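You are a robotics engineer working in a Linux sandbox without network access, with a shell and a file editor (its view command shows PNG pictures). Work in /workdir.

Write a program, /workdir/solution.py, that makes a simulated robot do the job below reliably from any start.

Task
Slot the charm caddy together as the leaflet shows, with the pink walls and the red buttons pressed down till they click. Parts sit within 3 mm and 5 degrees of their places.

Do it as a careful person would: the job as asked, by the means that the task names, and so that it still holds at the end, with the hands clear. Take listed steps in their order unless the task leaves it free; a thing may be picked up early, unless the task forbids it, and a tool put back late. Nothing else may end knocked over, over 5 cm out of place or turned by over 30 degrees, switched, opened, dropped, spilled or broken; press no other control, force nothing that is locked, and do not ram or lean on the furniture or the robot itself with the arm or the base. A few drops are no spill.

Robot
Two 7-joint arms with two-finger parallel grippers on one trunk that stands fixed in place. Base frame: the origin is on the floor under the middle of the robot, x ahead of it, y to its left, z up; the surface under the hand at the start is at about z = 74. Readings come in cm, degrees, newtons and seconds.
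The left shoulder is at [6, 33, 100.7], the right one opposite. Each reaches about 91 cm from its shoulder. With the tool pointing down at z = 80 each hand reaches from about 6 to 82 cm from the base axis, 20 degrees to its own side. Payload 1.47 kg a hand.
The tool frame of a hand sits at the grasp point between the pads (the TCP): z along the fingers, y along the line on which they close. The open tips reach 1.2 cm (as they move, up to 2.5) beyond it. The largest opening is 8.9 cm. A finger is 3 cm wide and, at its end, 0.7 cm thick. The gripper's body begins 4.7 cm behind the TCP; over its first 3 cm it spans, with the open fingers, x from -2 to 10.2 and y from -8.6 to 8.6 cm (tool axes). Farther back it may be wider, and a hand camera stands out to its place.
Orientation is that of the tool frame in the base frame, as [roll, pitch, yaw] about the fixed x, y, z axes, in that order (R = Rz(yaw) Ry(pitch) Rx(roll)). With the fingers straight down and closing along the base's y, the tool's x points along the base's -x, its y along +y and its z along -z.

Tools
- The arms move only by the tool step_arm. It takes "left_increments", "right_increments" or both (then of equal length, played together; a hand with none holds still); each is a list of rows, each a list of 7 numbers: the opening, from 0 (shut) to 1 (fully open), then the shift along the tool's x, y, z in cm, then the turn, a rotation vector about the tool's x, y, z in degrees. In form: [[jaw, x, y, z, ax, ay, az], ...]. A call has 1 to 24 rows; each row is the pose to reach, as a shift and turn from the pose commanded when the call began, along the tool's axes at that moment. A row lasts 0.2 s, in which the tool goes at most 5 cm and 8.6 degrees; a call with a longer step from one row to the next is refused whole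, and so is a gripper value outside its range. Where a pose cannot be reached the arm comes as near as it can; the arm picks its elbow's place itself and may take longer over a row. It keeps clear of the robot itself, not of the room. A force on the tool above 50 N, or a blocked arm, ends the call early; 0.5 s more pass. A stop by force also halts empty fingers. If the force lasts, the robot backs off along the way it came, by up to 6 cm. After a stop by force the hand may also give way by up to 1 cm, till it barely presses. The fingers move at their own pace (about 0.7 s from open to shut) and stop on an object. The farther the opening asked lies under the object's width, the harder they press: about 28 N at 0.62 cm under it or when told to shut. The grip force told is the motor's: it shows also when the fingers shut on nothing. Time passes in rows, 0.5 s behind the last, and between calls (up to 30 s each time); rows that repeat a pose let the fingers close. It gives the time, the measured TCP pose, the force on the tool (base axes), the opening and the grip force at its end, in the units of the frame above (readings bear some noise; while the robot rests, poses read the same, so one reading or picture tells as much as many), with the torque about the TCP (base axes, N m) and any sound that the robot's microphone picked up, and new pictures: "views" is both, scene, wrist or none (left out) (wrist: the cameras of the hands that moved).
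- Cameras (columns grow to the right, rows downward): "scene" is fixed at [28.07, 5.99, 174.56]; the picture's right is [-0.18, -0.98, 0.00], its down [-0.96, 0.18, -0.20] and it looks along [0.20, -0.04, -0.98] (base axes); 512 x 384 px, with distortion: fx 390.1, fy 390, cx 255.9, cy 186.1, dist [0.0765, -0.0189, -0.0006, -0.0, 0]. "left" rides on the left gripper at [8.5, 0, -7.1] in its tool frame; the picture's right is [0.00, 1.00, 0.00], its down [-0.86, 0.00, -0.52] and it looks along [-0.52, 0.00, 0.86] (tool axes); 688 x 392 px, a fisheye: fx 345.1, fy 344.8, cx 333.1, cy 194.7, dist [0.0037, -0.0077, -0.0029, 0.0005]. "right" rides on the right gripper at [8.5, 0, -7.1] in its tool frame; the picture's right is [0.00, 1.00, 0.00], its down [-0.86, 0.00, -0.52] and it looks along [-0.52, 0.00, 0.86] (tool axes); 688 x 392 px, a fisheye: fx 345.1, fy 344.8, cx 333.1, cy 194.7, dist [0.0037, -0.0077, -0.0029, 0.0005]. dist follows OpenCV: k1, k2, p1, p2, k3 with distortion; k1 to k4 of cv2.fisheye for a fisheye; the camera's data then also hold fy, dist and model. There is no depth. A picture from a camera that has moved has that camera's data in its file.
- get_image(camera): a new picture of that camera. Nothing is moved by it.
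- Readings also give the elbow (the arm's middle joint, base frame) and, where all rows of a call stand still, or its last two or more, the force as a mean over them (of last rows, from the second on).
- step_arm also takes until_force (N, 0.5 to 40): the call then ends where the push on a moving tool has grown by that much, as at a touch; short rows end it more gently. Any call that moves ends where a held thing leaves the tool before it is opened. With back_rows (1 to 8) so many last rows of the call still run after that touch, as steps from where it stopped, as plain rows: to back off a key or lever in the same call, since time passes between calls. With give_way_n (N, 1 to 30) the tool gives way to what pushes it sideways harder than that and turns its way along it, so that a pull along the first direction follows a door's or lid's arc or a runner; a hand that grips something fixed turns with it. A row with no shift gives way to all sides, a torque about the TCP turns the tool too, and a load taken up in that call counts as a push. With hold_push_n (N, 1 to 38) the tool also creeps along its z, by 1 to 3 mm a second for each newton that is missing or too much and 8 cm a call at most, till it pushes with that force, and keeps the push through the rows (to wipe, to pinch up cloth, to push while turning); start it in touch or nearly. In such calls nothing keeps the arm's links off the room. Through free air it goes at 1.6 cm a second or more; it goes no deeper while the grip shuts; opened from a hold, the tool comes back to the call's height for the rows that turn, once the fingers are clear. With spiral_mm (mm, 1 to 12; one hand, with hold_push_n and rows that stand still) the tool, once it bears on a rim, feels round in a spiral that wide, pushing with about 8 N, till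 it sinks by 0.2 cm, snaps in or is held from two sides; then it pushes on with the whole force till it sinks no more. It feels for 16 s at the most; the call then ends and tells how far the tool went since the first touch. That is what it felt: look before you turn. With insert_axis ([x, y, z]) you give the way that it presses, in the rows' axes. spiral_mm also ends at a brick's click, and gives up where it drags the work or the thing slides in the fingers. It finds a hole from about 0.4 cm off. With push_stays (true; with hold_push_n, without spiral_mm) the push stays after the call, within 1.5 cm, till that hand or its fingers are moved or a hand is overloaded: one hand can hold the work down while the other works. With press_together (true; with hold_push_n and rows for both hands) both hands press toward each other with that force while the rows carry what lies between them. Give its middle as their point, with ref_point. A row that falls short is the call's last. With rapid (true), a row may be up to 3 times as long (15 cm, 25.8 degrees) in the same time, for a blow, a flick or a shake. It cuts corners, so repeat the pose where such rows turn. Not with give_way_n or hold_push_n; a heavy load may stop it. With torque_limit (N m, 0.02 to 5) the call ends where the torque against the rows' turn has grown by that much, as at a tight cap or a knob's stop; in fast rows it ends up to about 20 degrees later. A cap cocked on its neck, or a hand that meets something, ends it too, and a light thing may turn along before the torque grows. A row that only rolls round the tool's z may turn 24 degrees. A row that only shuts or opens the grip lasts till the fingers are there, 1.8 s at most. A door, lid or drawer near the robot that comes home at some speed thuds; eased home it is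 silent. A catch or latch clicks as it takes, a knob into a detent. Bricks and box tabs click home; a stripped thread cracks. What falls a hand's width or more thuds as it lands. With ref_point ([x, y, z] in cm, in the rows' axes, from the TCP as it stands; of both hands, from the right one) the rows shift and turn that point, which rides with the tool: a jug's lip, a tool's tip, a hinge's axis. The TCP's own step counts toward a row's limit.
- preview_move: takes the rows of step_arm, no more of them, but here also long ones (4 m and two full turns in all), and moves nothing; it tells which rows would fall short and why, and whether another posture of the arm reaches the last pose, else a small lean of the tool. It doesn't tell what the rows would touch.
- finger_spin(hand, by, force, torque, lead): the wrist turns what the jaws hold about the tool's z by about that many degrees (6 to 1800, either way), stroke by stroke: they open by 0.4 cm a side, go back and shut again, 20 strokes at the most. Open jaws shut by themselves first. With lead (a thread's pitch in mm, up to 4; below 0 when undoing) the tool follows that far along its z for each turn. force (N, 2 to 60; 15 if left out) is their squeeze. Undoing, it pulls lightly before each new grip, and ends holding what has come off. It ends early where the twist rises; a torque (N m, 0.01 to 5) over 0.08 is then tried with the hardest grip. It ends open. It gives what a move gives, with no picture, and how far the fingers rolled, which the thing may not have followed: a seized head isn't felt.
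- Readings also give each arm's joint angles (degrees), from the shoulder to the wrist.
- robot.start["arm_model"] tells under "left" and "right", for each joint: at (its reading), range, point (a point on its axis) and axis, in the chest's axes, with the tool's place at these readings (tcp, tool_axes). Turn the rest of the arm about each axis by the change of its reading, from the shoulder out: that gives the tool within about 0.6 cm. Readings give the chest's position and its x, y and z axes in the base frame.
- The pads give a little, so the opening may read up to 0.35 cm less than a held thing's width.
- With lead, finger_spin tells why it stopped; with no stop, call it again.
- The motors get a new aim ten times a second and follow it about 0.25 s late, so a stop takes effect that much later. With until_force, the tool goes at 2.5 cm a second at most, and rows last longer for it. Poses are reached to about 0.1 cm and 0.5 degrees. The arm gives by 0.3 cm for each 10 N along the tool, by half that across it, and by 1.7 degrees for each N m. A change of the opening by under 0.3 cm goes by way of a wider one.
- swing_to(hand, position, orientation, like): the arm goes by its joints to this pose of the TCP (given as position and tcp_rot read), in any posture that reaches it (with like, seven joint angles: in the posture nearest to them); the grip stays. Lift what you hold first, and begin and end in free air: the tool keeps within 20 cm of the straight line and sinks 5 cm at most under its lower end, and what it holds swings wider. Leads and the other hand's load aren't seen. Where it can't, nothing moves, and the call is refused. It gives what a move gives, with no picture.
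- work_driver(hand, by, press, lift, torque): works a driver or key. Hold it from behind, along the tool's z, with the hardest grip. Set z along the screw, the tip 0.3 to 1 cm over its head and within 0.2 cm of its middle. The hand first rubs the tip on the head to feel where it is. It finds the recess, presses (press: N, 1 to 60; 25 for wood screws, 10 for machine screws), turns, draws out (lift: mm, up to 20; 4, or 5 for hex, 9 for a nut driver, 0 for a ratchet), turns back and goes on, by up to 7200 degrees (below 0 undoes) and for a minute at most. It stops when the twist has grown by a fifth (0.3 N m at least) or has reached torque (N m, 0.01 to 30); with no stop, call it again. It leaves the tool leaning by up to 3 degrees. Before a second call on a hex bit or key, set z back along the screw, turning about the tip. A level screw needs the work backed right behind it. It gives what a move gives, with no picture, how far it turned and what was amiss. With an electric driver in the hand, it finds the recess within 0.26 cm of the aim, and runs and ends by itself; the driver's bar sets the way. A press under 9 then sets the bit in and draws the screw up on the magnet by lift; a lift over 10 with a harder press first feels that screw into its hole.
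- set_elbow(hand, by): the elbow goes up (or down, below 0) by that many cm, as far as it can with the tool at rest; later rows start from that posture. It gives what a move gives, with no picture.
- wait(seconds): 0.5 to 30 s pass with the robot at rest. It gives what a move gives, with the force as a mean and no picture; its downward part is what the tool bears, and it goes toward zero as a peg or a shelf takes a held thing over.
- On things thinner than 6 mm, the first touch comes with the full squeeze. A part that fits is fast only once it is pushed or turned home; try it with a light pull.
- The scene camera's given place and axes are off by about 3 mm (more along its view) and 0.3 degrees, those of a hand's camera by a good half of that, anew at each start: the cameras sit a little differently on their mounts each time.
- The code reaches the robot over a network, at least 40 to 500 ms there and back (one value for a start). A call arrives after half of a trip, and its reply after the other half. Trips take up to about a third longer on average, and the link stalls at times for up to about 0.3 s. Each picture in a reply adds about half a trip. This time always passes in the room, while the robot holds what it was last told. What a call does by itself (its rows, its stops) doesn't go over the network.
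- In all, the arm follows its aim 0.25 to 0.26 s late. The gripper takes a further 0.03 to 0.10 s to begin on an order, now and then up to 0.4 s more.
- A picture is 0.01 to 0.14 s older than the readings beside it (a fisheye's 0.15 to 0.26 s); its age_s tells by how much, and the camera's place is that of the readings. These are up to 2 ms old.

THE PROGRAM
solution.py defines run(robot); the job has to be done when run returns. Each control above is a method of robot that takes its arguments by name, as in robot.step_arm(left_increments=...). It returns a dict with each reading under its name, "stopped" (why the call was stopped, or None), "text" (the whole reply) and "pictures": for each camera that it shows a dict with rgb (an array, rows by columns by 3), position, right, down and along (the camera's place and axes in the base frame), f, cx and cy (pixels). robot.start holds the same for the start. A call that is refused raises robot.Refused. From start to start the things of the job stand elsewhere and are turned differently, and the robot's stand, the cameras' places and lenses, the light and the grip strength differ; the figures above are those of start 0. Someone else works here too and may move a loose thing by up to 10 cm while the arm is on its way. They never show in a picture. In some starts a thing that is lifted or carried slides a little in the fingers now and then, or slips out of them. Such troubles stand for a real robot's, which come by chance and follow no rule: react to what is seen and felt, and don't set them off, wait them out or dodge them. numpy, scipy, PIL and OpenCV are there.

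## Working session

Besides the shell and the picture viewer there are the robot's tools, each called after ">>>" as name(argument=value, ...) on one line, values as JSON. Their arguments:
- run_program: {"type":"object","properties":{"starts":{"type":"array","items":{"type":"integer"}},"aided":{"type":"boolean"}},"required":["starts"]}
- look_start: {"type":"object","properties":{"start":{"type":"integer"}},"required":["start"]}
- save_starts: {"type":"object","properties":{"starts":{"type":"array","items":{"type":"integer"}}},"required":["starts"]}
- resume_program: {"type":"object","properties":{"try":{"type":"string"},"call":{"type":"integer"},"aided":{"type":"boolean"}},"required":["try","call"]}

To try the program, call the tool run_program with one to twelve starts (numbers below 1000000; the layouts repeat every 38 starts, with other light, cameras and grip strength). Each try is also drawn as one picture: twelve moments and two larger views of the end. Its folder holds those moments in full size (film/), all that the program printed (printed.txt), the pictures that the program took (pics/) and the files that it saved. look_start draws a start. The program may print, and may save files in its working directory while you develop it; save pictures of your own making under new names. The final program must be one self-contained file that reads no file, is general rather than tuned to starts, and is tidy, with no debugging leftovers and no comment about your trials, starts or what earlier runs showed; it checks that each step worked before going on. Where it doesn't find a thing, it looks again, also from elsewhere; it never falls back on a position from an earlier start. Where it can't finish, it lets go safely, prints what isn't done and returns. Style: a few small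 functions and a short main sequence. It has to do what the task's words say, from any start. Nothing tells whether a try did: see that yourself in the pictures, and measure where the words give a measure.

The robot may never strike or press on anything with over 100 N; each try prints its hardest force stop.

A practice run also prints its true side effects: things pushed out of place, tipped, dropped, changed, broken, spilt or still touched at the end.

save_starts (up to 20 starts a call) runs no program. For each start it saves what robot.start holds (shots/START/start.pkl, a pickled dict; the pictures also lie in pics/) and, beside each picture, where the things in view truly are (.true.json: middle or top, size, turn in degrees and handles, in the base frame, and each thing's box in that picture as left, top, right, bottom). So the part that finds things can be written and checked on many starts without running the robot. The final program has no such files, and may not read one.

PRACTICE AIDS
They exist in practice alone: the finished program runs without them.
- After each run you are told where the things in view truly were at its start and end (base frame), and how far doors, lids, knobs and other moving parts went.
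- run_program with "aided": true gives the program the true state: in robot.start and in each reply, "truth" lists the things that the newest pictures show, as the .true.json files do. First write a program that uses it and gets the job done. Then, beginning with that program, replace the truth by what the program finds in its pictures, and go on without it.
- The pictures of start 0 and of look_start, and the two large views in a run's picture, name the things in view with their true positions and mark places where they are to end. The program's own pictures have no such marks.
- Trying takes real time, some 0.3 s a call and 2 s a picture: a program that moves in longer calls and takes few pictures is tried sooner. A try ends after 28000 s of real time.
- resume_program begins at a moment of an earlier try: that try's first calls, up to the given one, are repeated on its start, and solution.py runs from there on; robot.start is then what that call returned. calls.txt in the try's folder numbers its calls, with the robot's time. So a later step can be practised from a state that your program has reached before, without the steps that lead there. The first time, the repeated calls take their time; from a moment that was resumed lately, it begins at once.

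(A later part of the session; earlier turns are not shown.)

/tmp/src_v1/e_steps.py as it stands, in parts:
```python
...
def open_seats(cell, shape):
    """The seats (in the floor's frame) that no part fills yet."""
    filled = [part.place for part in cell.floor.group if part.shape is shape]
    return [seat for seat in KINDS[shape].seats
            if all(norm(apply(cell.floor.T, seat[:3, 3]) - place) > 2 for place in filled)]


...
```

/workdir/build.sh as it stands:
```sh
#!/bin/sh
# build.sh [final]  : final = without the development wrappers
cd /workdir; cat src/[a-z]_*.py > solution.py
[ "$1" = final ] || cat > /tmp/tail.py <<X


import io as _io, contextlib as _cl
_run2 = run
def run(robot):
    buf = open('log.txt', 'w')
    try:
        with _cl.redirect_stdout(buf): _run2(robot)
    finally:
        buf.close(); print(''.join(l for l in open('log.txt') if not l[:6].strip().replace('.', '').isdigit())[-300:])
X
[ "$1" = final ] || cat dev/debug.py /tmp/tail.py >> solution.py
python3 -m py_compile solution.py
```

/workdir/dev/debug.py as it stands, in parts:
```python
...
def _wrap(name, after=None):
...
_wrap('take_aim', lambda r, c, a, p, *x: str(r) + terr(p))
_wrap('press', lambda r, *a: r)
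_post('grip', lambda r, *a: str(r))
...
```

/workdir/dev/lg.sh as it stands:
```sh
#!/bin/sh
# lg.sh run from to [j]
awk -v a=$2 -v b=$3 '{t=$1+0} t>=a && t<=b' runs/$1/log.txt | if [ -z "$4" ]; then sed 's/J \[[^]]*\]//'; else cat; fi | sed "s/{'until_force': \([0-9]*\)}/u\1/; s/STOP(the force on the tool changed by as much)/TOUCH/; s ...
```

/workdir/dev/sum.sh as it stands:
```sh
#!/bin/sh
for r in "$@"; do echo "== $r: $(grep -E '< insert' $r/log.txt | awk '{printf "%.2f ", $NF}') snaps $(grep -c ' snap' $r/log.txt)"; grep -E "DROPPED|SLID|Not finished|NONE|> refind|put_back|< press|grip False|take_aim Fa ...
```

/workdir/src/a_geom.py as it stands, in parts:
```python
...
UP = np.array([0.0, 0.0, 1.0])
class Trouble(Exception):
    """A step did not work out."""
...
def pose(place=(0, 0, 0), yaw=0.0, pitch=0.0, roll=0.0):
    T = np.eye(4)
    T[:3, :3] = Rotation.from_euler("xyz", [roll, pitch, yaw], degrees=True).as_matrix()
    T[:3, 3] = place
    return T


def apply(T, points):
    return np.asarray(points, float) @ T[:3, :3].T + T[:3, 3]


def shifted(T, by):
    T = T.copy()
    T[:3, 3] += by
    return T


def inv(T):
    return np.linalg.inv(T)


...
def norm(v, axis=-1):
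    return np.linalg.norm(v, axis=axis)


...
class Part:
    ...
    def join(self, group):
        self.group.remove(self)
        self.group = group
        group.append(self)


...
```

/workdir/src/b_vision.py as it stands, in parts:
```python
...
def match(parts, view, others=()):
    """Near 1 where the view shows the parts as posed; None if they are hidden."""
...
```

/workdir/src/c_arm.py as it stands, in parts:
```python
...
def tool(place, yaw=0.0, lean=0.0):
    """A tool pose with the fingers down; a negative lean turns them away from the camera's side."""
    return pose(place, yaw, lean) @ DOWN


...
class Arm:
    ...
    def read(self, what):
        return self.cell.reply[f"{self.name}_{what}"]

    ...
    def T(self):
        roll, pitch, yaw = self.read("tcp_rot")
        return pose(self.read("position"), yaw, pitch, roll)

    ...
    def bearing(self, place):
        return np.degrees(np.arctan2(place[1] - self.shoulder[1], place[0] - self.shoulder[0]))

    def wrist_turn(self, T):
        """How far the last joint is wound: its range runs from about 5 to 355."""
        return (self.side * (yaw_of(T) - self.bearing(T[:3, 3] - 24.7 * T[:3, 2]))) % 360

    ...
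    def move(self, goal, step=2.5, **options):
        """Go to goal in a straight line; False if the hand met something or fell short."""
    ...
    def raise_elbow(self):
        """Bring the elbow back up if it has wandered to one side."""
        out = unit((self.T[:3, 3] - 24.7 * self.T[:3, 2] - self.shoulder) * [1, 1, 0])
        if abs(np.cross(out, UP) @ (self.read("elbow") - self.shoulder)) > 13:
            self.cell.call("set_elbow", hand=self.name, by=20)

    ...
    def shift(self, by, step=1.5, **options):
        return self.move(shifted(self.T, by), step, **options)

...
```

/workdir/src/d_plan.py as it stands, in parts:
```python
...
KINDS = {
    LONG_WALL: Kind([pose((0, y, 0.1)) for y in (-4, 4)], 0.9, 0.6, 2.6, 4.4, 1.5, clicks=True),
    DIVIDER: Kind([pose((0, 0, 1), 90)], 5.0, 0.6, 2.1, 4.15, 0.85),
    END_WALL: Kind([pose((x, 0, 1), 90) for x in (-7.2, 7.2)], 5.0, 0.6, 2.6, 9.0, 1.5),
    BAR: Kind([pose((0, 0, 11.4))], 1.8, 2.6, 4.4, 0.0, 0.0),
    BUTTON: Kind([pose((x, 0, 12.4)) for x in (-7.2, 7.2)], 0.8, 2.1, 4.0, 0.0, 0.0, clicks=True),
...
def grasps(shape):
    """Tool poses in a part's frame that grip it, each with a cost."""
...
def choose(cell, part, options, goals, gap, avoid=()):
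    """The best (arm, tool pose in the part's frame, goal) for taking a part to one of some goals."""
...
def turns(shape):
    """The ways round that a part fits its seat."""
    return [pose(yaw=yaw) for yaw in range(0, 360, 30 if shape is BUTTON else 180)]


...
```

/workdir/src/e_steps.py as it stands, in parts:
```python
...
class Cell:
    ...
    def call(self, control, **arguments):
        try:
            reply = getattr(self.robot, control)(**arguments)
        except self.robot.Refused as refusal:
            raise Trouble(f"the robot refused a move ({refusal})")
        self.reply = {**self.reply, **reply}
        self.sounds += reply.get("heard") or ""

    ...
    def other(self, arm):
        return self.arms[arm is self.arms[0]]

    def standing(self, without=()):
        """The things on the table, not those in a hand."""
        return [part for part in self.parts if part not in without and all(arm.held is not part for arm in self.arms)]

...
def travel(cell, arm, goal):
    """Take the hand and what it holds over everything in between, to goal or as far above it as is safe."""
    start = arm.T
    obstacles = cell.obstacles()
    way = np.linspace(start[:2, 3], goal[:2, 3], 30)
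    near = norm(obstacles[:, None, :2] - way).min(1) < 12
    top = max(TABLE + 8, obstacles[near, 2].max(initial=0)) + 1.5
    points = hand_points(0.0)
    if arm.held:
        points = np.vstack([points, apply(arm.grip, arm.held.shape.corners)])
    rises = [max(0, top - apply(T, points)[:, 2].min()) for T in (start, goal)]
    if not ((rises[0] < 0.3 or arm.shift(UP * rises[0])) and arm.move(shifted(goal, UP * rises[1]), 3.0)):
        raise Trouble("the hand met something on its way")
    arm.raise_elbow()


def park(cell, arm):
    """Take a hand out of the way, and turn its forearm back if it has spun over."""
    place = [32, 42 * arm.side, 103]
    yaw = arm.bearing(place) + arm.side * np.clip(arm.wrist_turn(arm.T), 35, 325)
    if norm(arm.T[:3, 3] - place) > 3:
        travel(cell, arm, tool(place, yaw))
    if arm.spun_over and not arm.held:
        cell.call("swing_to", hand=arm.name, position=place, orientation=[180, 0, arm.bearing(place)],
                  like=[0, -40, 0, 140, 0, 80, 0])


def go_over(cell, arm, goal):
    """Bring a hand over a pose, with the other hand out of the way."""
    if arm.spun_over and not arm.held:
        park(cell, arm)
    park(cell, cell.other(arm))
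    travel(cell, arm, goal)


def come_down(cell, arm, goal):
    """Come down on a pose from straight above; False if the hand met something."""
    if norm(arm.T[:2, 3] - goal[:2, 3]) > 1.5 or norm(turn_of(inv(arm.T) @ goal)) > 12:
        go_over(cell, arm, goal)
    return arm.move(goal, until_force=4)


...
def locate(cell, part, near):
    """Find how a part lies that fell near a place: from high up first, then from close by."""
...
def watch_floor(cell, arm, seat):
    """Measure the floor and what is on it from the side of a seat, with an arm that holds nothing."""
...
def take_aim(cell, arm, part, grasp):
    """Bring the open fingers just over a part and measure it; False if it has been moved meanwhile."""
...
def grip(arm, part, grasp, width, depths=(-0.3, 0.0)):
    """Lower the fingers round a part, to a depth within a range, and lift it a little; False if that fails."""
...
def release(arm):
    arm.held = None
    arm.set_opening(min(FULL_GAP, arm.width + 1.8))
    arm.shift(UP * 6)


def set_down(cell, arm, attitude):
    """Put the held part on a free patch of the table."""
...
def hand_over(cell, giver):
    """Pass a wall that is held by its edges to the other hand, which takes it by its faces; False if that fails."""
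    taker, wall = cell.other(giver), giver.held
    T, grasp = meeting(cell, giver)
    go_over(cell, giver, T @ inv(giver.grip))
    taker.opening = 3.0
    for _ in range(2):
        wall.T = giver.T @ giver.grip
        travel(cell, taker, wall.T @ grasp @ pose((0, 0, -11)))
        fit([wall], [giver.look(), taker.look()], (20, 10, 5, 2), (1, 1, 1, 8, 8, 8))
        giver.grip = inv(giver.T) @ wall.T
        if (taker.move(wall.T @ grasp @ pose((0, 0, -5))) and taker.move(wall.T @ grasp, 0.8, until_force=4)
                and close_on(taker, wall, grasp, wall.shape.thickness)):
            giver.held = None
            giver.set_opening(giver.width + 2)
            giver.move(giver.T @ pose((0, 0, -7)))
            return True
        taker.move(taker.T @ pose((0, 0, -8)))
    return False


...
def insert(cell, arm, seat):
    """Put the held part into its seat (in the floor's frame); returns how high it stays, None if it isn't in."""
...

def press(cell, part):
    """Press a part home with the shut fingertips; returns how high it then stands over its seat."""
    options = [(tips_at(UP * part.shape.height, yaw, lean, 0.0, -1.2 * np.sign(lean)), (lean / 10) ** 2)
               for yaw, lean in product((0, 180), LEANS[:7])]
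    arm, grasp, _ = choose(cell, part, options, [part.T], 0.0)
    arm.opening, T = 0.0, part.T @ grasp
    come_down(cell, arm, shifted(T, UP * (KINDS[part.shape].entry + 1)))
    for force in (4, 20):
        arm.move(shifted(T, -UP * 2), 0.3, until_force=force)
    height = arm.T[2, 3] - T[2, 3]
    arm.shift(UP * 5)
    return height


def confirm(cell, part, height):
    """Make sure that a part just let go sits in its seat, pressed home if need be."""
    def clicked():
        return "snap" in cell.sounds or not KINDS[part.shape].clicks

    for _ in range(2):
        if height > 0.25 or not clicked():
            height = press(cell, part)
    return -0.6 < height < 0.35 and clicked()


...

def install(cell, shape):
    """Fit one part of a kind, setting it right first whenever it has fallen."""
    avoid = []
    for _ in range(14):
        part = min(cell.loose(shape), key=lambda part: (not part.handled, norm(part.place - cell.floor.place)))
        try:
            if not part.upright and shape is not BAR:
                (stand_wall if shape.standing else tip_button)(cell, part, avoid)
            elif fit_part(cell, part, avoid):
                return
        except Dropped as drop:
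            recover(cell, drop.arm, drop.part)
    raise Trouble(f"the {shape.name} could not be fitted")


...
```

```bash
cd /workdir && python3 - <<'E'
p='src/e_steps.py';s=open(p).read()
def rep(a,b,n=1):
    global s
    assert s.count(a)>=1,a
    s=s.replace(a,b) if n==0 else s.replace(a,b,n)
rep('''    """Take the hand and what it holds over everything in between, to goal or as far above it as is safe."""''',
    '''    """Take the hand over everything in between, to goal or as far above it as is safe; False if it gets stuck."""''')
rep('''    if not ((rises[0] < 0.3 or arm.shift(UP * rises[0])) and arm.move(shifted(goal, UP * rises[1]), 3.0)):
        raise Trouble("the hand met something on its way")
    arm.raise_elbow()
''','''    arrived = (rises[0] < 0.3 or arm.shift(UP * rises[0])) and arm.move(shifted(goal, UP * rises[1]), 3.0)
    arm.raise_elbow()
    return arrived
''')
old=s[s.index('def park(cell, arm):'):s.index('def come_down')]
rep(old,'''def park(cell, arm):
    """Take a hand out of the way; by its joints if it is stuck or its forearm has spun over."""
    place = [32, 42 * arm.side, 103]
    yaw = arm.bearing(place) + arm.side * np.clip(arm.wrist_turn(arm.T), 35, 325)
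    stuck = norm(arm.T[:3, 3] - place) > 3 and not travel(cell, arm, tool(place, yaw))
    if stuck or (arm.spun_over and not arm.held):
        arm.shift(UP * max(0, 108 - arm.T[2, 3]), until_force=8)
        cell.call("swing_to", hand=arm.name, position=place, orientation=[180, 0, arm.bearing(place)],
                  like=[0, -40, 0, 140, 0, 80, 0])


def go_over(cell, arm, goal):
    """Bring a hand over a pose, with the other hand out of the way."""
    park(cell, cell.other(arm))
    if (arm.spun_over and not arm.held) or not travel(cell, arm, goal):
        park(cell, arm)
        if not travel(cell, arm, goal):
            raise Trouble("the hand does not get to its place")


''')
rep('''        travel(cell, taker, wall.T @ grasp @ pose((0, 0, -11)))
''','''        if not travel(cell, taker, wall.T @ grasp @ pose((0, 0, -11))):
            break
''')
old=s[s.index('def confirm(cell, part, height):'):s.index('def install(cell, shape):')]
rep(old,'''def confirm(cell, arm, part, height):
    """Make sure, by feel, sound and sight, that a part just let go sits in its seat; press it home if need be."""
    def clicked():
        return "snap" in cell.sounds or not KINDS[part.shape].clicks

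    for force in (20, 35):
        if height > 0.25 or not clicked():
            arm, height = press(cell, part, force)
    seat = inv(cell.floor.T) @ part.T
    if -0.6 < height < 0.35 and clicked():
        if (match([part], watch_floor(cell, cell.other(arm), seat), cell.standing([part])) or 0) > 0.55:
            return True
    part.join([])
    locate(cell, part, part.middle)
    if clicked() and norm(part.middle - apply(cell.floor.T @ seat, part.shape.middle)) < 0.35:
        part.T = cell.floor.T @ seat
        part.join(cell.floor.group)
    return part in cell.floor.group


def fit_part(cell, part, avoid):
    """Take an upright part to a free seat; False if it isn't there in the end."""
    shape, kind, floor = part.shape, KINDS[part.shape], cell.floor
    seat = max(open_seats(cell, shape), key=lambda seat: (floor.T @ seat)[0, 3])
    goals = [floor.T @ seat @ turn for turn in turns(shape)]
    arm, grasp, goal = choose(cell, part, grasps(shape), goals, kind.opening, avoid)
    seat, arm.opening, planned = inv(floor.T) @ goal, kind.opening, part.T @ grasp
    if not (take_aim(cell, arm, part, grasp) and grip(arm, part, grasp, kind.width)):
        avoid.append((arm, planned))
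        return False
    height = insert(cell, arm, seat)
    if height is None:
        set_down(cell, arm, pose())
        return False
    release(arm)
    part.T, part.above = floor.T @ seat, 0.0
    part.join(floor.group)
    return confirm(cell, arm, part, height)


''')
rep('''def press(cell, part):
    """Press a part home with the shut fingertips; returns how high it then stands over its seat."""''','''def press(cell, part, force):
    """Press a part home with the shut fingertips; returns the arm, and how high the part stays over its seat."""''')
rep('''    for force in (4, 20):
        arm.move(shifted(T, -UP * 2), 0.3, until_force=force)
    height = arm.T[2, 3] - T[2, 3]
    arm.shift(UP * 5)
    return height''','''    for push in (4, force):
        arm.move(shifted(T, -UP * 2), 0.3, until_force=push)
    height = arm.T[2, 3] - T[2, 3]
    arm.shift(UP * 5)
    return arm, height''')
open(p,'w').write(s)
p='dev/debug.py';s=open(p).read()
rep("_wrap('press', lambda r, *a: r)","_wrap('press', lambda r, *a: r[1])\n_wrap('confirm', lambda r, *a: r)\n_post('travel', lambda r, *a: None if r else 'STUCK')\n_post('match', lambda r, p, *a: str(r) if sys._getframe(2).f_code.co_name == 'confirm' else None)")
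open(p,'w').write(s)
E
sed -i 's/DROPPED|SLID|/DROPPED|STUCK|swing_to|> locate|< confirm False|SLID|/' dev/sum.sh
sed -i 's/snaps \$(grep -c . snap. \$r\/log.txt)"/snaps $(grep -c " snap" $r\/log.txt) seen $(grep -E "^ *[0-9.]+ +match " $r\/log.txt | awk '"'"'{printf "%.2f ", $NF}'"'"')"/' dev/sum.sh; cat dev/sum.sh; ./build.sh; cat /tmp/bash_jobs.1000/c87f7f8d4e74/stdout | tail -42 | cut -c1-170 | grep -v -E "meet|down|yaw"
```

```text
#!/bin/sh
for r in "$@"; do echo "== $r: $(grep -E '< insert' $r/log.txt | awk '{printf "%.2f ", $NF}') snaps $(grep -c " snap" $r/log.txt) seen $(grep -E "^ *[0-9.]+ +match " $r/log.txt | awk '{printf "%.2f ", $NF}')"; grep -E "DROPPED|STUCK|swing_to|> locate|< confirm False|SLID|Not finished|NONE|> refind|put_back|< press|grip False|take_aim False|Trouble|e[1-9][0-9.]*/.*SHORT" $r/log.txt | sed 's/J \[[^]]*\]//; s/  */ /g; s/ERR\[floor.*//' | cut -c1-150; done
```

>>> run_program(starts=[4,5,6,7,8,11], aided=true)

```text
start 4: the program ran to its end; ended at 648 s after 306 calls; force stops 0; side effects: none; picture: runs/014_start4/film.png
truly, at the start (base frame, cm): caddy floor middle [59.9, 3.0, 74.5], turned -99.0 degrees; divider middle [59.1, -21.0, 77.7], turned -94.0 degrees; end wall middle [58.7, -25.9, 81.3], turned -94.0 degrees; end wall middle [59.4, -16.0, 81.3], turned -94.0 degrees; handle bar middle [43.2, 15.8, 74.5], turned -92.0 degrees; long wall middle [62.8, 28.7, 78.1], turned -121.0 degrees; long wall middle [67.0, 26.1, 78.1], turned -121.0 degrees; locking button middle [46.9, 0.6, 74.7], turned -19.0 degrees; locking button middle [48.4, -24.3, 74.7], turned 141.0 degrees; slotted block middle [59.1, -21.0, 75.5], turned -4.0 degrees; slotted block middle [64.9, 27.4, 75.5], turned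 -121.0 degrees; address label middle [57.3, 45.5, 81.5], turned -90.0 degrees; label feeder middle [61.1, 45.5, 77.7], turned -90.0 degrees
truly, at the end (base frame, cm): caddy floor middle [60.2, 2.8, 74.5], turned -100.0 degrees; divider middle [60.2, 2.8, 77.5], turned 80.0 degrees; end wall middle [58.9, -4.3, 81.1], turned -100.0 degrees; end wall middle [61.4, 9.9, 81.1], turned -100.0 degrees; handle bar middle [60.2, 2.8, 86.0], turned -100.0 degrees; long wall middle [56.2, 3.5, 77.1], turned -100.0 degrees; long wall middle [64.1, 2.1, 77.1], turned -100.0 degrees; locking button middle [61.4, 9.9, 87.2], turned 62.0 degrees; locking button middle [58.9, -4.2, 87.2], turned -139.0 degrees; address label middle [57.3, 45.5, 81.5], turned -90.0 degrees; flower head middle [53.2, -53.9, 74.6], turned 3.0 degrees; label feeder middle [61.1, 45.5, 77.7], turned -90.0 degrees; flower head middle [53.2, -62.6, 74.6], turned -59.0 degrees; blue tape gun middle [54.9, 60.4, 76.9], turned 10.0 degrees; flower head middle [62.2, -45.5, 74.6], turned -28.0 degrees; flower head middle [62.1, -54.2, 74.6], turned -90.0 degrees
cpu 87 s, pictures 86

start 5: the program ran to its end; ended at 561 s after 270 calls; force stops 0; side effects: none; picture: runs/014_start5/film.png
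truly, at the start (base frame, cm): caddy floor middle [60.5, 8.3, 74.5], turned -53.0 degrees; divider middle [59.4, -12.4, 77.7], turned -90.0 degrees; end wall middle [59.4, -17.4, 81.3], turned -90.0 degrees; end wall middle [59.4, -7.4, 81.3], turned -90.0 degrees; handle bar middle [74.6, 26.5, 74.5], turned 94.0 degrees; long wall middle [57.3, 31.6, 78.1], turned -107.0 degrees; long wall middle [62.1, 30.2, 78.1], turned -107.0 degrees; locking button middle [45.0, 16.3, 74.7], turned 149.0 degrees; locking button middle [47.9, -17.6, 74.7], turned 146.0 degrees; slotted block middle [59.7, 30.9, 75.5], turned -107.0 degrees; slotted block middle [59.4, -12.4, 75.5], turned 0.0 degrees; address label middle [62.3, 50.5, 81.5], turned -90.0 degrees; label feeder middle [66.1, 50.5, 77.7], turned -90.0 degrees; flower head middle [67.2, -40.5, 74.6], turned -28.0 degrees
truly, at the end (base frame, cm): caddy floor middle [60.7, 8.5, 74.5], turned -53.0 degrees; divider middle [60.7, 8.5, 77.5], turned -54.0 degrees; end wall middle [56.4, 14.3, 81.1], turned -53.0 degrees; end wall middle [65.0, 2.7, 81.1], turned -53.0 degrees; handle bar middle [60.8, 8.5, 86.0], turned 127.0 degrees; long wall middle [57.5, 6.1, 77.1], turned -53.0 degrees; long wall middle [63.9, 10.9, 77.1], turned -53.0 degrees; locking button middle [65.0, 2.7, 87.2], turned -145.0 degrees; locking button middle [56.5, 14.3, 87.2], turned 152.0 degrees; address label middle [62.3, 50.5, 81.5], turned -90.0 degrees; flower head middle [58.2, -48.9, 74.6], turned 3.0 degrees; slotted block middle [59.9, 30.8, 75.5], turned -107.0 degrees; flower head middle [58.2, -57.6, 74.6], turned -59.0 degrees; label feeder middle [66.1, 50.5, 77.7], turned -90.0 degrees
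cpu 94 s, pictures 74

start 6: the program ran to its end; ended at 224 s after 102 calls; force stops 0; side effects: none; picture: runs/014_start6/film.png
truly, at the start (base frame, cm): caddy floor middle [58.7, 10.6, 74.5], turned -7.0 degrees; divider middle [53.5, -10.6, 77.7], turned -52.0 degrees; end wall middle [56.6, -14.6, 81.3], turned -52.0 degrees; end wall middle [50.4, -6.7, 81.3], turned -52.0 degrees; handle bar middle [46.1, 34.6, 74.5], turned 40.0 degrees; long wall middle [60.9, 29.9, 78.1], turned -79.0 degrees; long wall middle [65.8, 30.9, 78.1], turned -79.0 degrees; locking button middle [71.6, -4.2, 74.7], turned -158.0 degrees; locking button middle [41.8, 3.6, 74.7], turned -140.0 degrees; flower head middle [53.2, -57.6, 74.6], turned -59.0 degrees; flower head middle [53.2, -48.9, 74.6], turned 3.0 degrees; flower head middle [62.2, -57.3, 74.6], turned 34.0 degrees; flower head middle [62.1, -49.2, 74.6], turned -90.0 degrees; leaf collar middle [71.0, -54.0, 74.7], turned -92.0 degrees; leaf collar middle [71.0, -65.0, 74.7], turned -78.0 degrees; flower head middle [62.2, -40.5, 74.6], turned -28.0 degrees
truly, at the end (base frame, cm): caddy floor middle [54.9, 2.0, 76.2], turned -33.0 degrees; divider middle [53.3, -11.5, 77.7], turned -50.0 degrees; end wall middle [56.5, -15.3, 81.3], turned -50.0 degrees; end wall middle [49.5, -8.2, 81.3], turned -51.0 degrees; handle bar middle [46.1, 34.6, 74.5], turned 40.0 degrees; long wall middle [57.4, 5.8, 77.5], turned -33.0 degrees; long wall middle [66.5, 31.3, 78.1], turned -75.0 degrees; locking button middle [71.6, -4.2, 74.7], turned -158.0 degrees; locking button middle [41.8, 3.6, 74.7], turned -140.0 degrees; address label middle [57.3, 50.5, 81.5], turned -90.0 degrees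; flower head middle [53.2, -48.9, 74.6], turned 3.0 degrees; flower head middle [53.2, -57.6, 74.6], turned -59.0 degrees; label feeder middle [61.1, 50.5, 77.7], turned -90.0 degrees; flower head middle [62.2, -40.5, 74.6], turned -28.0 degrees; flower head middle [62.1, -49.2, 74.6], turned -90.0 degrees; blue tape gun middle [54.9, 65.4, 76.9], turned 10.0 degrees
Not finished: the floor is not seen clearly. Still to be fitted: long wall, long wall, divider, end wall, end wall, handle bar, button, button.
cpu 38 s, pictures 33

start 7: the program ran to its end; ended at 662 s after 264 calls; force stops 0; side effects: none; picture: runs/014_start7/film.png
truly, at the start (base frame, cm): caddy floor middle [62.2, -1.6, 74.5], turned -89.0 degrees; divider middle [71.5, -23.6, 77.7], turned -98.0 degrees; end wall middle [70.8, -28.6, 81.3], turned -98.0 degrees; end wall middle [72.2, -18.7, 81.3], turned -98.0 degrees; handle bar middle [50.3, 3.6, 74.5], turned 83.0 degrees; long wall middle [70.0, 20.2, 78.1], turned -99.0 degrees; long wall middle [74.9, 19.4, 78.1], turned -99.0 degrees; locking button middle [76.7, 1.6, 74.7], turned -123.0 degrees; locking button middle [73.1, -34.6, 74.7], turned 169.0 degrees; address label middle [62.3, 40.5, 81.5], turned -90.0 degrees; slotted block middle [72.4, 19.8, 75.5], turned -99.0 degrees; label feeder middle [66.1, 40.5, 77.7], turned -90.0 degrees; slotted block middle [71.5, -23.6, 75.5], turned -8.0 degrees
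truly, at the end (base frame, cm): caddy floor middle [62.1, -1.3, 74.5], turned -91.0 degrees; divider middle [62.2, -1.3, 77.5], turned -91.0 degrees; end wall middle [62.0, -8.5, 81.1], turned -91.0 degrees; end wall middle [62.2, 5.9, 81.1], turned -91.0 degrees; handle bar middle [62.1, -1.2, 86.0], turned 89.0 degrees; long wall middle [66.1, -1.3, 77.1], turned -91.0 degrees; long wall middle [58.1, -1.2, 77.1], turned -91.0 degrees; locking button middle [62.2, 5.9, 87.2], turned -153.0 degrees; locking button middle [62.0, -8.4, 87.2], turned -163.0 degrees; address label middle [62.3, 40.5, 81.5], turned -90.0 degrees; flower head middle [58.2, -58.9, 74.6], turned 3.0 degrees; blue tape gun middle [59.9, 55.4, 76.9], turned 10.0 degrees; label feeder middle [66.1, 40.5, 77.7], turned -90.0 degrees
cpu 98 s, pictures 73

start 8: the program ran to its end; ended at 578 s after 266 calls; force stops 0; side effects: none; picture: runs/014_start8/film.png
truly, at the start (base frame, cm): caddy floor middle [57.7, -5.4, 74.5], turned -2.0 degrees; divider middle [60.0, -24.1, 77.7], turned -78.0 degrees; end wall middle [61.0, -29.0, 81.3], turned -78.0 degrees; end wall middle [59.0, -19.2, 81.3], turned -78.0 degrees; handle bar middle [53.0, 23.2, 74.5], turned 78.0 degrees; long wall middle [66.3, 12.9, 78.1], turned -74.0 degrees; long wall middle [71.1, 14.2, 78.1], turned -74.0 degrees; locking button middle [52.3, 7.9, 74.7], turned 73.0 degrees; locking button middle [46.8, -31.6, 74.7], turned -35.0 degrees; slotted block middle [60.0, -24.1, 75.5], turned 12.0 degrees
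truly, at the end (base frame, cm): caddy floor middle [57.6, -5.3, 74.5], turned -2.0 degrees; divider middle [57.6, -5.3, 77.5], turned -2.0 degrees; end wall middle [50.5, -5.1, 81.1], turned -2.0 degrees; end wall middle [64.8, -5.6, 81.1], turned -2.0 degrees; handle bar middle [57.7, -5.3, 86.0], turned -2.0 degrees; long wall middle [57.8, -1.3, 77.1], turned -2.0 degrees; long wall middle [57.5, -9.3, 77.1], turned 178.0 degrees; locking button middle [64.9, -5.6, 87.2], turned 12.0 degrees; locking button middle [50.6, -5.1, 87.2], turned 22.0 degrees; address label middle [67.3, 40.5, 81.5], turned -90.0 degrees; slotted block middle [60.0, -24.2, 75.5], turned 12.0 degrees
cpu 84 s, pictures 73

start 11: the program ran to its end; ended at 543 s after 259 calls; force stops 0; side effects: none; picture: runs/014_start11/film.png
truly, at the start (base frame, cm): caddy floor middle [66.3, 8.7, 74.5], turned 89.0 degrees; divider middle [56.7, -15.5, 77.7], turned -98.0 degrees; end wall middle [56.0, -20.5, 81.3], turned -98.0 degrees; end wall middle [57.4, -10.6, 81.3], turned -98.0 degrees; handle bar middle [47.9, 0.6, 74.5], turned -32.0 degrees; long wall middle [47.7, 22.6, 78.1], turned -116.0 degrees; long wall middle [52.2, 20.4, 78.1], turned -116.0 degrees; locking button middle [44.1, -22.6, 74.7], turned 130.0 degrees; locking button middle [38.5, 10.9, 74.7], turned 43.0 degrees; slotted block middle [50.0, 21.5, 75.5], turned -116.0 degrees; slotted block middle [56.7, -15.5, 75.5], turned -8.0 degrees; address label middle [57.3, 50.5, 81.5], turned -90.0 degrees; label feeder middle [61.1, 50.5, 77.7], turned -90.0 degrees; flower head middle [62.2, -40.6, 74.6], turned -28.0 degrees
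truly, at the end (base frame, cm): caddy floor middle [62.4, 5.9, 74.5], turned 101.0 degrees; divider middle [62.4, 5.9, 77.5], turned -79.0 degrees; end wall middle [61.0, 13.0, 81.1], turned -79.0 degrees; end wall middle [63.8, -1.1, 81.1], turned -79.0 degrees; handle bar middle [62.4, 5.9, 86.0], turned -79.0 degrees; long wall middle [58.5, 5.1, 77.1], turned -79.0 degrees; long wall middle [66.3, 6.7, 77.1], turned -79.0 degrees; locking button middle [61.0, 13.0, 87.2], turned 171.0 degrees; locking button middle [63.8, -1.2, 87.2], turned 25.0 degrees; flower head middle [53.2, -49.0, 74.6], turned 3.0 degrees; flower head middle [53.1, -57.7, 74.6], turned -59.0 degrees; slotted block middle [50.1, 21.4, 75.5], turned -116.0 degrees; flower head middle [62.2, -40.6, 74.6], turned -28.0 degrees; flower head middle [62.0, -49.2, 74.6], turned -90.0 degrees; blue tape gun middle [54.9, 65.4, 76.9], turned 10.0 degrees; flower head middle [62.2, -57.3, 74.6], turned 34.0 degrees
cpu 86 s, pictures 71
```

```bash
cd /workdir && dev/sum.sh runs/014*; cat /tmp/bash_jobs.1000/c87f7f8d4e74/stdout | tail -42 | cut -c1-170 | grep -v -E "meet|down|yaw"
```

```text
== runs/014_start11: 0.00 0.02 -0.01 0.01 0.00 0.08 0.13 0.11  snaps 4 seen 0.97 0.99 0.92 0.94 0.98 0.95 0.86 0.83 
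== runs/014_start4: 0.02 0.07 0.04 0.01 0.02 0.10 0.13 0.13  snaps 4 seen 0.96 0.98 0.85 0.98 0.94 0.94 0.79 0.74 
 157.7 measure_grip SLID [-0.35 -0. 0.02] [0. 1.33 0. ] held ERR[long wall [-0.2 0.04 -0.01] -0.4 tilt0] 
 161.7 measure_grip SLID [0.28 0. 0.02] [-0. 0.13 -0. ] held ERR[long wall [0.08 0.03 0.01] -0.4 tilt1] 
 203.9 grip False
 244.1 measure_grip SLID [ 0.23 -0. -0.07] [ 0. -1.04 -0. ] held ERR[divider [ 0.02 0.04 -0.13] 0.5 tilt0] 
== runs/014_start5: -0.00 0.02 -0.04 -0.01 0.03 0.09 0.11 0.14  snaps 4 seen 0.96 0.98 0.95 0.96 1.00 0.91 0.84 0.82 
 161.3 measure_grip SLID [-0.07 0. -0.27] [-0. 0.15 -0. ] held ERR[long wall [-0.06 0.05 0.05] -0.4 tilt0] 
 363.0 measure_grip SLID [ 0.15 -0. -0.29] [0. 0.31 0. ] held ERR[handle bar [ 0.08 0.04 -0.02] 0.4 tilt0] 
 410.4 grip False
 426.2 sighting NONE [45. 16.26 74. ] y-0.0 ERR[button [-3.8 7.76 0. ] 0.0 tilt0]
 426.2 > refind left 
 426.2 < take_aim FalseERR[button [0.01 0.01 0. ] 0.0 tilt0]
== runs/014_start6:  snaps 1 seen 
 169.3 sighting NONE [57.69 21.59 74. ] y-8.2 
 169.3 > refind right 
 188.8 sighting NONE [60.42 25.23 74. ] y-5.7 
 188.8 > refind right 
 192.8 sighting NONE [63.19 27.77 74. ] y-2.2 
 192.8 > refind right 
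 192.8 sighting NONE [63.33 27.8 74. ] y-0.3 
 192.8 > refind right 
 192.8 sighting NONE [63.26 27.79 74. ] y-0.4 
 192.8 > refind right 
Not finished: the floor is not seen clearly. Still to be fitted: long wall, long wall, divider, end wall, end wall, handle bar, button, button.
== runs/014_start7: 0.00 -0.14 -0.05 -0.19 -0.15 0.09 0.14 0.13  snaps 5 seen 0.91 0.98 0.90 0.97 0.93 0.91 0.78 0.63 
 163.4 DROPPED [74.8 19.3 83.64] None snap
 167.5 > locate long wall 
 379.4 measure_grip SLID [ 0.19 0. -0.2 ] [-0. 0.14 0. ] held ERR[end wall [ 0.03 0. -0.22] -0.3 tilt0] 
 434.4 measure_grip SLID [ 0.2 0. -0.16] [0. 0.12 0. ] held ERR[end wall [-0.04 0.04 -0.21] -0.5 tilt0] 
== runs/014_start8: 0.01 0.15 0.01 -0.06 -0.01 0.09 0.15 0.13  snaps 4 seen 0.95 0.98 0.97 0.94 0.97 0.88 0.76 0.78 
 155.5 measure_grip SLID [ 0.14 0. -0.25] [-0. -0.56 -0. ] held ERR[long wall [ 0.19 0.04 -0.21] 0.0 tilt0] 
 159.4 measure_grip SLID [-0.11 0. 0.38] [0. 0.65 0. ] held ERR[long wall [ 0.09 -0.01 0.09] -0.3 tilt1] 
 375.1 measure_grip SLID [0.26 0. 0.03] [-0. -0.09 0. ] held ERR[end wall [ 0.04 0.02 -0.07] 0.3 tilt1] 
s0 (64,3,169)->(64,3,169) [0.8 0.8] |ll 1 l0 |ll 1 l0 |dr 18 l20 |er 0 l20 |er 0 l0 |hl 0 l0 |bl 1 l10 |bl 0 l0 18s
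s1 (69,4,117)->(62,2,117) [2. 0.] |ll 1 l0 |ll 1 l0 |dr 17 l27 |er 0 l0 |er 0 l0 |hl 0 l0 |br 0 l0 |br 0 l0 12s
s2 (62,4,-32)->(62,4,-32) [0.1 0.1] |ll 1 l0 |ll 1 l0 |dr 17 l27 |er 0 l10 |er 0 l0 |hl 0 l0 |bl 0 l10 |br 0 l0 22s
s3 (61,2,96)->(61,2,96) [0.1 0.1] |ll 1 l0 |ll 1 l0 |dr 18 l20 |er 0 l0 |er 0 l0 |hl 0 l0 |br 0 l0 |bl 0 l0 18s
s4 (60,3,-99)->(60,3,-99) [0.1 0.1] |ll 1 l0 |ll 1 l0 |dr 18 l20 |er 0 l10 |er 0 l0 |hl 0 l0 |bl 1 l0 |br 1 l0 13s
s5 (60,8,-53)->(60,8,-53) [0.2 0.2] |ll 1 l0 |ll 1 l0 |dr 17 l27 |er 0 l0 |er 0 l0 |hl 0 l0 |bl 0 l0 |bl 0 l0 18s
s6 (59,11,-7)->(59,11,-7) [1.1 1.1] |ll 1 l0 |ll 1 l0 |dr 18 l20 |el 0 l0 |er 0 l0 |hl 0 l0 |bl 0 l0 |br 0 l10 15s
s7 (62,-2,-89)->(62,-2,-89) [0.2 0.2] |ll 1 l0 |ll 4 l-10 |dr 17 l27 |er 0 l0 |er 0 l0 |hl 1 l0 |bl 1 l20 |br 1 l10 13s
s8 (58,-5,-2)->(58,-5,-2) [0. 0.] |ll 1 l0 |ll 1 l0 |dr 18 l20 |er 0 l0 |er 0 l0 |hl 0 l0 |br 1 l0 |br 0 l0 15s
s9 (60,5,-61)->(57,4,-61) [0.1 0. ] |ll 1 l0 |ll 1 l0 |dr 17 l27 |er 0 l0 |er 0 l0 |hl 0 l0 |bl 1 l0 |br 0 l0 9s
s10 (70,-6,-68)->(58,-12,-68) [6.5 0.1] |ll 13 l20 |ll 204 l27 |dr 18 l20 |er 0 l0 |er 0 l0 |hl 0 l0 |br 1 l-10 |bl 0 l0 8s
s11 (66,9,89)->(62,6,104) [1.5 0.1] |ll 1 l0 |ll 1 l0 |dr 17 l27 |er 0 l0 |er 0 l10 |hr 0 l0 |bl 0 l0 |bl 0 l0 25s
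s12 (64,12,-90)->(54,3,-105) [2. 0.] |ll 1 l0 |ll 1 l0 |dr 17 l27 |er 0 l0 |er 0 l10 |hl 0 l0 |br 1 l0 |bl 0 l10 12s
s13 (59,7,-90)->(59,7,-90) [0.6 0.6] |ll 1 l0 |ll 1 l0 |dr 17 l27 |er 0 l10 |er 0 l0 |hl 0 l0 |bl 0 l10 |br 0 l0 13s
s14 (62,-0,-98)->(62,-0,-98) [0.2 0.2] |ll 1 l0 |ll 1 l0 |dr 18 l20 |er 0 l10 |er 0 l0 |hl 0 l0 |bl 0 l0 |br 0 l0 15s
s15 (64,8,120)->(64,8,120) [0.3 0.3] |ll 1 l0 |ll 1 l0 |dr 17 l27 |er 0 l10 |er 0 l10 |hl 0 l0 |bl 0 l10 |br 1 l20 36s
s16 (62,-7,-71)->(62,-7,-71) [0.1 0.1] |ll 1 l-10 |ll 1 l0 |dr 17 l27 |er 0 l0 |er 0 l0 |hr 0 l0 |br 0 l0 |br 0 l0 10s
s17 (66,2,-179)->(63,0,106) [5.1 0.2] |ll 1 l0 |ll 1 l0 |dr 17 l27 |er 0 l0 |er 0 l0 |hl 0 l0 |br 0 l0 |br 1 l0 16s
s18 (56,12,18)->(56,9,-12) [5.4 0.1] |ll 1 l0 |ll 1 l0 |dr 17 l27 |er 0 l10 |er 0 l0 |hl 0 l0 |bl 0 l0 |br 0 l0 19s
s19 (66,6,-109)->(62,4,-79) [6.3 0.1] |ll 1 l0 |ll 1 l0 |dr 17 l27 |er 0 l10 |er 0 l-10 |hl 0 l0 |bl 1 l0 |bl 0 l0 19s
s20 (60,4,-10)->(60,4,-10) [0.7 0.7] |ll 1 l0 |ll 1 l0 |dr 18 l20 |er 0 l10 |er 0 l0 |hl 0 l0 |br 1 l10 |br 1 l20 31s
s21 (55,-4,94)->(55,-4,94) [0. 0.] |ll 1 l0 |ll 1 l0 |dr 18 l20 |er 0 l0 |er 0 l0 |hl 0 l0 |br 1 l0 |br 1 l0 11s
s22 (73,9,-36)->(63,9,-51) [5.1 0.2] |ll 1 l10 |ll 138 l20 |dr 17 l27 |er 0 l10 |er 0 l10 |hl 0 l0 |bl 1 l0 |bl 0 l-10 36s
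s23 (63,1,84)->(63,1,84) [0.6 0.6] |ll 1 l0 |ll 1 l0 |dr 17 l27 |er 0 l10 |er 0 l0 |hl 0 l0 |bl 0 l0 |br 0 l0 19s
s24 (51,8,-92)->(51,8,-92) [0. 0.] |ll 1 l0 |ll 1 l0 |dr 18 l20 |er 0 l0 |er 0 l0 |hl 0 l0 |bl 1 l0 |br 1 l0 18s
s25 (65,14,2)->(54,6,62) [33.4  0.1] |ll 1 l0 |ll 1 l0 |dr 17 l27 |er 0 l-10 |er 0 l0 |hl 0 l0 |bl 0 l0 |br 1 l0 13s
s26 (65,14,-94)->(64,12,-79) [7.2 1.3] |ll 1 l0 |ll 1 l0 |dr 17 l27 |er 0 l10 |er 0 l27 |hl 0 l0 |bl 0 l0 |bl 0 l0 16s
s27 (74,-6,79)->(57,2,79) [129.9   0. ] |ll 1 l0 |ll 1 l0 |dr 18 l20 |er 0 l0 |er 0 l0 |hl 0 l0 |bl 1 l10 |br 1 l0 14s
s28 (65,17,118)->(56,12,103) [1.5 0.1] |ll 1 l0 |ll 1 l0 |dr 17 l27 |er 0 l0 |er 0 l10 |hl 0 l0 |bl 1 l0 |bl 0 l0 26s
s29 (58,-6,20)->(58,-6,20) [0.1 0.1] |ll 1 l0 |ll 1 l0 |dr 17 l27 |er 0 l0 |er 0 l0 |hl 0 l0 |br 1 l0 |br 0 l0 17s
s30 (68,1,178)->(66,4,118) [11.6  0.6] |ll 1 l0 |ll 1 l0 |dr 18 l20 |er 0 l10 |er 0 l10 |hl 0 l0 |bl 2 l10 |bl 0 l0 48s
s31 (66,-4,-13)->(58,-3,-13) [1.7 0. ] |ll 1 l0 |ll 96 l10 |dr 17 l27 |er 0 l10 |er 0 l0 |hl 0 l0 |bl 0 l10 |br 0 l0 29s
s32 (52,1,-98)->(52,1,-98) [0. 0.] |ll 1 l0 |ll 1 l0 |dr 18 l20 |er 0 l0 |er 0 l0 |hl 0 l0 |br 0 l0 |br 0 l10 19s
s33 (67,1,-75)->(63,4,-75) [2.2 0.1] |ll 1 l0 |ll 1 l0 |dr 18 l20 |er 0 l0 |er 0 l10 |hl 0 l0 |br 0 l0 |bl 0 l10 34s
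s34 (60,13,161)->(60,13,161) [0.9 0.9] |ll 1 l0 |ll 1 l0 |dr 17 l27 |el 0 l0 |er 0 l0 |hl 0 l0 |bl 0 l0 |bl 1 l0 16s
s35 (62,7,-38)->(62,7,-38) [0.1 0.1] |ll 1 l0 |ll 1 l0 |dr 17 l27 |er 0 l10 |er 0 l0 |hl 0 l0 |bl 1 l0 |br 0 l0 30s
s36 (68,-10,-78)->(63,-9,-48) [3.1 0.2] |ll 1 l10 |ll 1 l10 |dr 17 l27 |er 0 l0 |er 0 l0 |hl 0 l10 |br 1 l-10 |br 1 l-10 17s
s37 (58,8,-86)->(58,8,-86) [0.1 0.1] |ll 1 l0 |ll 1 l0 |dr 17 l27 |er 0 l0 |er 0 l10 |hl 0 l0 |br 0 l0 |bl 0 l0 32s

real	12m35.489s
user	12m40.709s
sys	0m10.772s
```

```bash
cd /workdir && dev/lg.sh 014_start6 100 170 | cut -c1-220; echo; dev/lg.sh 014_start7 150 168; echo; dev/lg.sh 014_start5 392 412
```

```text
 101.8 . l 7 [60.8 29.99 80.61] y101 e0.07/0.2 F [0.0, -0.7, 0.4] g2.55 u3 
 103.2 . l 2 [60.81 29.99 80.61] y101 e0.01/0.1 F [0.8, 0.1, 0.5] g0.59 
 105.0 . l 6 [60.78 29.98 83.64] y101 e0.05/0.1 F [-1.0, 0.1, -0.9] g0.59 held ERR[long wall [ 0.07 -0.04 2.48] -0.1 tilt1]
 105.0 grip True
 105.0 > insert left 
 106.8 . l 6 [60.76 29.91 88.8 ] y101 e0.14/0.0 F [0.5, -0.3, -0.6] g0.59 held ERR[long wall [ 0.04 -0.05 2.54] -0.1 tilt1]
 109.8 . l 12 [59.23 14.54 88.95] y173 e0.13/0.2 F [-0.9, 0.4, -0.9] g0.59 held ERR[long wall [ 0.01 -0.05 2.49] 0.1 tilt1]
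 112.2 . l 4 [59.01 14.52 85.34] y173 e0.12/0.2 F [-0.3, -0.5, -0.8] g0.59 u4 held ERR[long wall [-0.01 -0.07 2.58] 0.1 tilt1]
 112.2 lookout [ 54.83 -10.11 98. ] y80.0 facing 1.00 apart 25
 116.7 . r 19 [ 54.94 -10.34 98.1 ] y80 e0.27/0.2 F [-0.4, -0.2, -0.5] g8.88 held ERR[long wall [ 0.06 -0.11 2.47] 0.1 tilt1]
 116.7 pic 11 right held ERR[long wall [ 0.06 -0.11 2.47] 0.1 tilt1]
 116.7 sighting match 0.97 [58.81 10.53 74. ] y-7.1 ERR[floor [ 0.11 -0.06 -0. ] -0.1 tilt0]
 116.7 pic 12 left held ERR[long wall [ 0.06 -0.11 2.47] 0.1 tilt1]
 116.7 measure_grip same held ERR[long wall [ 0.06 -0.11 2.47] 0.1 tilt1] ERR[floor [ 0.09 -0.04 -0. ] -0.0 tilt0]
 119.9 . l 4 [59.24 14.48 82.05] y173 e0.25/0.4 F [-1.2, 0.9, -1.3] g0.59 u4 TOUCH snap held ERR[long wall [ 0.02 -0.06 2.49] 0.1 tilt0]
 119.9 lookout [ 54.93 -10.1 98. ] y80.0 facing 1.00 apart 25
 119.9 pic 13 right held ERR[long wall [ 0.02 -0.06 2.49] 0.1 tilt0]
 119.9 sighting match 0.83 [58.94 10.49 74. ] y-7.3 ERR[floor [ 0.14 0.01 -0. ] -0.3 tilt0]
 121.8 . l 5 [59.28 14.54 86.19] y173 e0.16/0.2 F [0.0, 0.1, -1.9] g0.59 held ERR[long wall [0.05 0.02 2.53] 0.1 tilt0]
 123.1 . l 3 [59.4 14.46 85.3 ] y172 e0.11/0.3 F [-0.8, 1.0, -2.7] g0.59 u4 held ERR[long wall [ 0.08 -0.05 2.54] -0.5 tilt1]
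 123.1 lookout [ 55.11 -10.16 98. ] y80.0 facing 1.00 apart 25
 123.1 pic 14 right held ERR[long wall [ 0.08 -0.05 2.54] -0.5 tilt1]
 123.1 sighting match 0.79 [58.55 14.11 74. ] y-7.8 ERR[floor [-0.82 3.43 -3.2 ] 0.2 tilt1]
 125.6 . l 5 [59.4 14.44 89.25] y173 e0.05/0.1 F [-0.6, 0.3, -2.9] g0.59 held ERR[long wall [ 0.08 -0.07 2.49] -0.4 tilt1]
 130.0 . r 19 [ 32.02 -41.81 102.93] y47 e0.20/0.2 F [0.2, -0.4, -0.1] g8.88 held ERR[long wall [ 0.06 -0.07 2.49] -0.4 tilt1]
 131.4 . l 4 [58.98 18.08 88.92] y173 e0.04/0.4 F [-0.4, 0.3, -2.6] g0.59 held ERR[long wall [ 0.06 -0.03 2.56] -0.4 tilt1]
 133.8 . l 4 [59.12 18.12 85.51] y172 e0.14/0.1 F [0.0, -0.3, -2.7] g0.59 u4 held ERR[long wall [-0. -0.09 2.55] 0.1 tilt1]
 133.8 lookout [54.75 -6.55 98. ] y80.0 facing 1.00 apart 25
 138.6 . r 20 [54.72 -6.8 97.81] y80 e0.32/0.2 F [0.0, 0.3, 0.1] g8.88 held ERR[long wall [ 0. -0.06 2.55] 0.1 tilt1]
 138.6 pic 15 right held ERR[long wall [ 0. -0.06 2.55] 0.1 tilt1]
 138.6 sighting match 0.81 [58.21 17.98 74. ] y-8.3 ERR[floor [-0.92 3.59 -3.3 ] -0.3 tilt1]
 140.6 . l 5 [59.11 18.04 89.5 ] y172 e0.11/0.1 F [-0.2, 0.6, -2.1] g0.59 held ERR[long wall [ 0.09 -0.05 2.54] 0.1 tilt2]
 145.1 . r 20 [ 31.91 -41.98 103.22] y43 e0.24/0.3 F [-0.1, -0.2, -0.8] g8.88 held ERR[long wall [ 0.08 -0.06 2.53] 0.1 tilt2]
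 146.5 . l 4 [58.72 21.9 88.96] y172 e0.07/0.4 F [0.5, 0.0, -3.0] g0.59 held ERR[long wall [ 0.08 -0.11 2.5 ] -0.5 tilt1]
 148.9 . l 4 [58.62 22.01 85.38] y172 e0.12/0.4 F [-0.4, 0.3, -2.3] g0.59 u4 held ERR[long wall [ 0.11 -0.06 2.52] 0.0 tilt2]
 148.9 lookout [54.44 -2.68 98. ] y80.0 facing 1.00 apart 25
 154.0 . r 21 [54.61 -2.58 97.82] y80 e0.27/0.4 F [-0.1, 0.7, 0.1] g8.88 held ERR[long wall [ 0.02 -0.06 2.52] 0.0 tilt2]
 154.0 pic 16 right held ERR[long wall [ 0.02 -0.06 2.52] 0.0 tilt2]
 154.0 sighting match 0.80 [57.69 21.59 74. ] y-8.2 ERR[floor [-0.87 3.2 -3.2 ] -0.2 tilt2]
 155.9 . l 5 [58.74 22.11 89.36] y172 e0.14/0.0 F [0.3, -1.1, -2.5] g0.59 held ERR[long wall [ 0.03 -0.07 2.5 ] 0.0 tilt2]
 160.7 . r 21 [ 32.02 -42. 102.83] y38 e0.17/0.4 F [-0.3, 0.3, 0.0] g8.88 held ERR[long wall [ 0. -0.1 2.51] 0.0 tilt2]
 162.1 . l 4 [58.22 25.48 88.9 ] y171 e0.08/0.5 F [0.6, -0.5, 1.5] g0.59 held ERR[long wall [ 0.03 -0.14 2.54] 0.4 tilt3]
 164.2 . l 4 [58.13 25.69 85.96] y172 e0.57/0.5 F [-0.3, -0.1, -2.8] g0.66 u4 TOUCH held ERR[long wall [-1.03 -0.17 2.49] 0.9 tilt22]
 164.2 lookout [53.92 0.93 98. ] y80.0 facing 1.00 apart 25
 169.3 . r 22 [53.85 0.77 97.85] y80 e0.23/0.0 F [-0.2, -0.6, -0.5] g8.88 held ERR[long wall [-0.99 -0.18 2.46] 0.9 tilt22]
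 169.3 pic 17 right held ERR[long wall [-0.99 -0.18 2.46] 0.9 tilt22]
 169.3 sighting NONE [57.69 21.59 74. ] y-8.2 ERR[floor [-1.96 -0.5 -3.9 ] 0.8 tilt22]
 169.3 > refind right 
 169.3 pic 18 right held ERR[long wall [-0.99 -0.18 2.46] 0.9 tilt22]
 169.3 pic 19 scene held ERR[long wall [-0.99 -0.18 2.46] 0.9 tilt22]
 169.3 lookout [60.53 2.61 98. ] y90.0 facing 1.00 apart 23

 150.9 . l 5 [74.56 19.63 85.88] y81 e0.21/0.3 F [1.1, 0.1, 0.0] g2.57 
 152.7 . l 3 [74.58 19.37 84.54] y81 e0.11/0.2 F [0.3, 0.4, 0.4] g2.57 u4 
 152.7 pic 17 left 
 152.7 sighting match 0.93 [74.65 19.47 75.2 ] y80.9 ERR[long wall [-0.04 0.05 0.05] -0.1 tilt0]
 155.0 . l 3 [74.59 19.56 84.16] y81 e0.12/0.3 F [-0.8, -0.7, 0.4] g2.57 u4 
 155.0 < take_aim TrueERR[long wall [-0.05 0.06 0.05] -0.2 tilt0]
 157.4 . l 7 [74.57 19.5 81.41] y81 e0.20/0.2 F [-0.5, -0.1, 0.5] g2.57 u4 
 159.6 . l 6 [74.72 19.37 80.64] y81 e0.13/0.4 F [0.0, -0.2, 0.4] g2.57 u3 
 161.3 . l 2 [74.71 19.37 80.63] y81 e0.01/0.0 F [-0.5, 0.3, 0.7] g0.59 
 163.4 DROPPED [74.8 19.3 83.64] None snap
 165.1 . l 2 [74.8 19.31 83.61] y81 e0.03/0.0 F [0.2, 0.1, 0.5] g2.42 
 167.5 . l 7 [74.44 19.41 89.67] y81 e0.12/0.0 F [0.0, -0.2, 0.3] g2.42 
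 167.5 > locate long wall 

 392.9 . l 4 [40.73 13.69 91.13] y120 e0.09/0.3 F [-0.1, -0.7, 0.5] g4.03 
 392.9 pic 55 left 
 392.9 sighting match 0.86 [45. 16.27 74. ] y-0.0 ERR[button [ 0. -0.03 0. ] 0.0 tilt0]
 394.8 . l 4 [44.97 16.24 91.02] y120 e0.09/0.3 F [0.0, -0.9, -0.4] g4.03 
 399.9 . l 7 [45.07 16.36 80.65] y120 e0.12/0.1 F [-0.2, -0.3, -0.6] g4.03 u4 
 399.9 pic 56 left 
 399.9 sighting match 0.84 [45. 16.25 74. ] y-0.0 ERR[button [ 0. -0.05 0. ] 0.0 tilt0]
 401.7 . l 3 [45.04 16.22 80.14] y120 e0.06/0.1 F [-0.5, 0.1, -0.4] g4.03 u4 
 401.7 < take_aim TrueERR[button [-3.8 7.76 0. ] 0.0 tilt0]
 403.8 . l 7 [44.98 16.22 77.63] y120 e0.05/0.1 F [-0.1, -0.6, -0.7] g4.03 u4 
 405.8 . l 7 [44.99 16.28 76.68] y120 e0.05/0.2 F [0.5, 0.1, 1.1] g4.03 u3 
 407.2 . l 2 [44.99 16.28 76.68] y120 e0.00/0.0 F [0.1, 0.1, -0.3] g0.00 
 408.6 . l 2 [44.99 16.28 76.68] y120 e0.00/0.0 F [0.3, -0.4, -0.3] g3.99 
 410.4 . l 6 [44.96 16.28 79.64] y120 e0.05/0.0 F [-0.2, 0.6, -0.4] g3.99 
 410.4 grip False
 410.4 choose left lean 0 at [45. 16.26 76.63] y-60.0 goal [65.1 2.86 89.03] y-53.3
 410.4 > take_aim left button 
```

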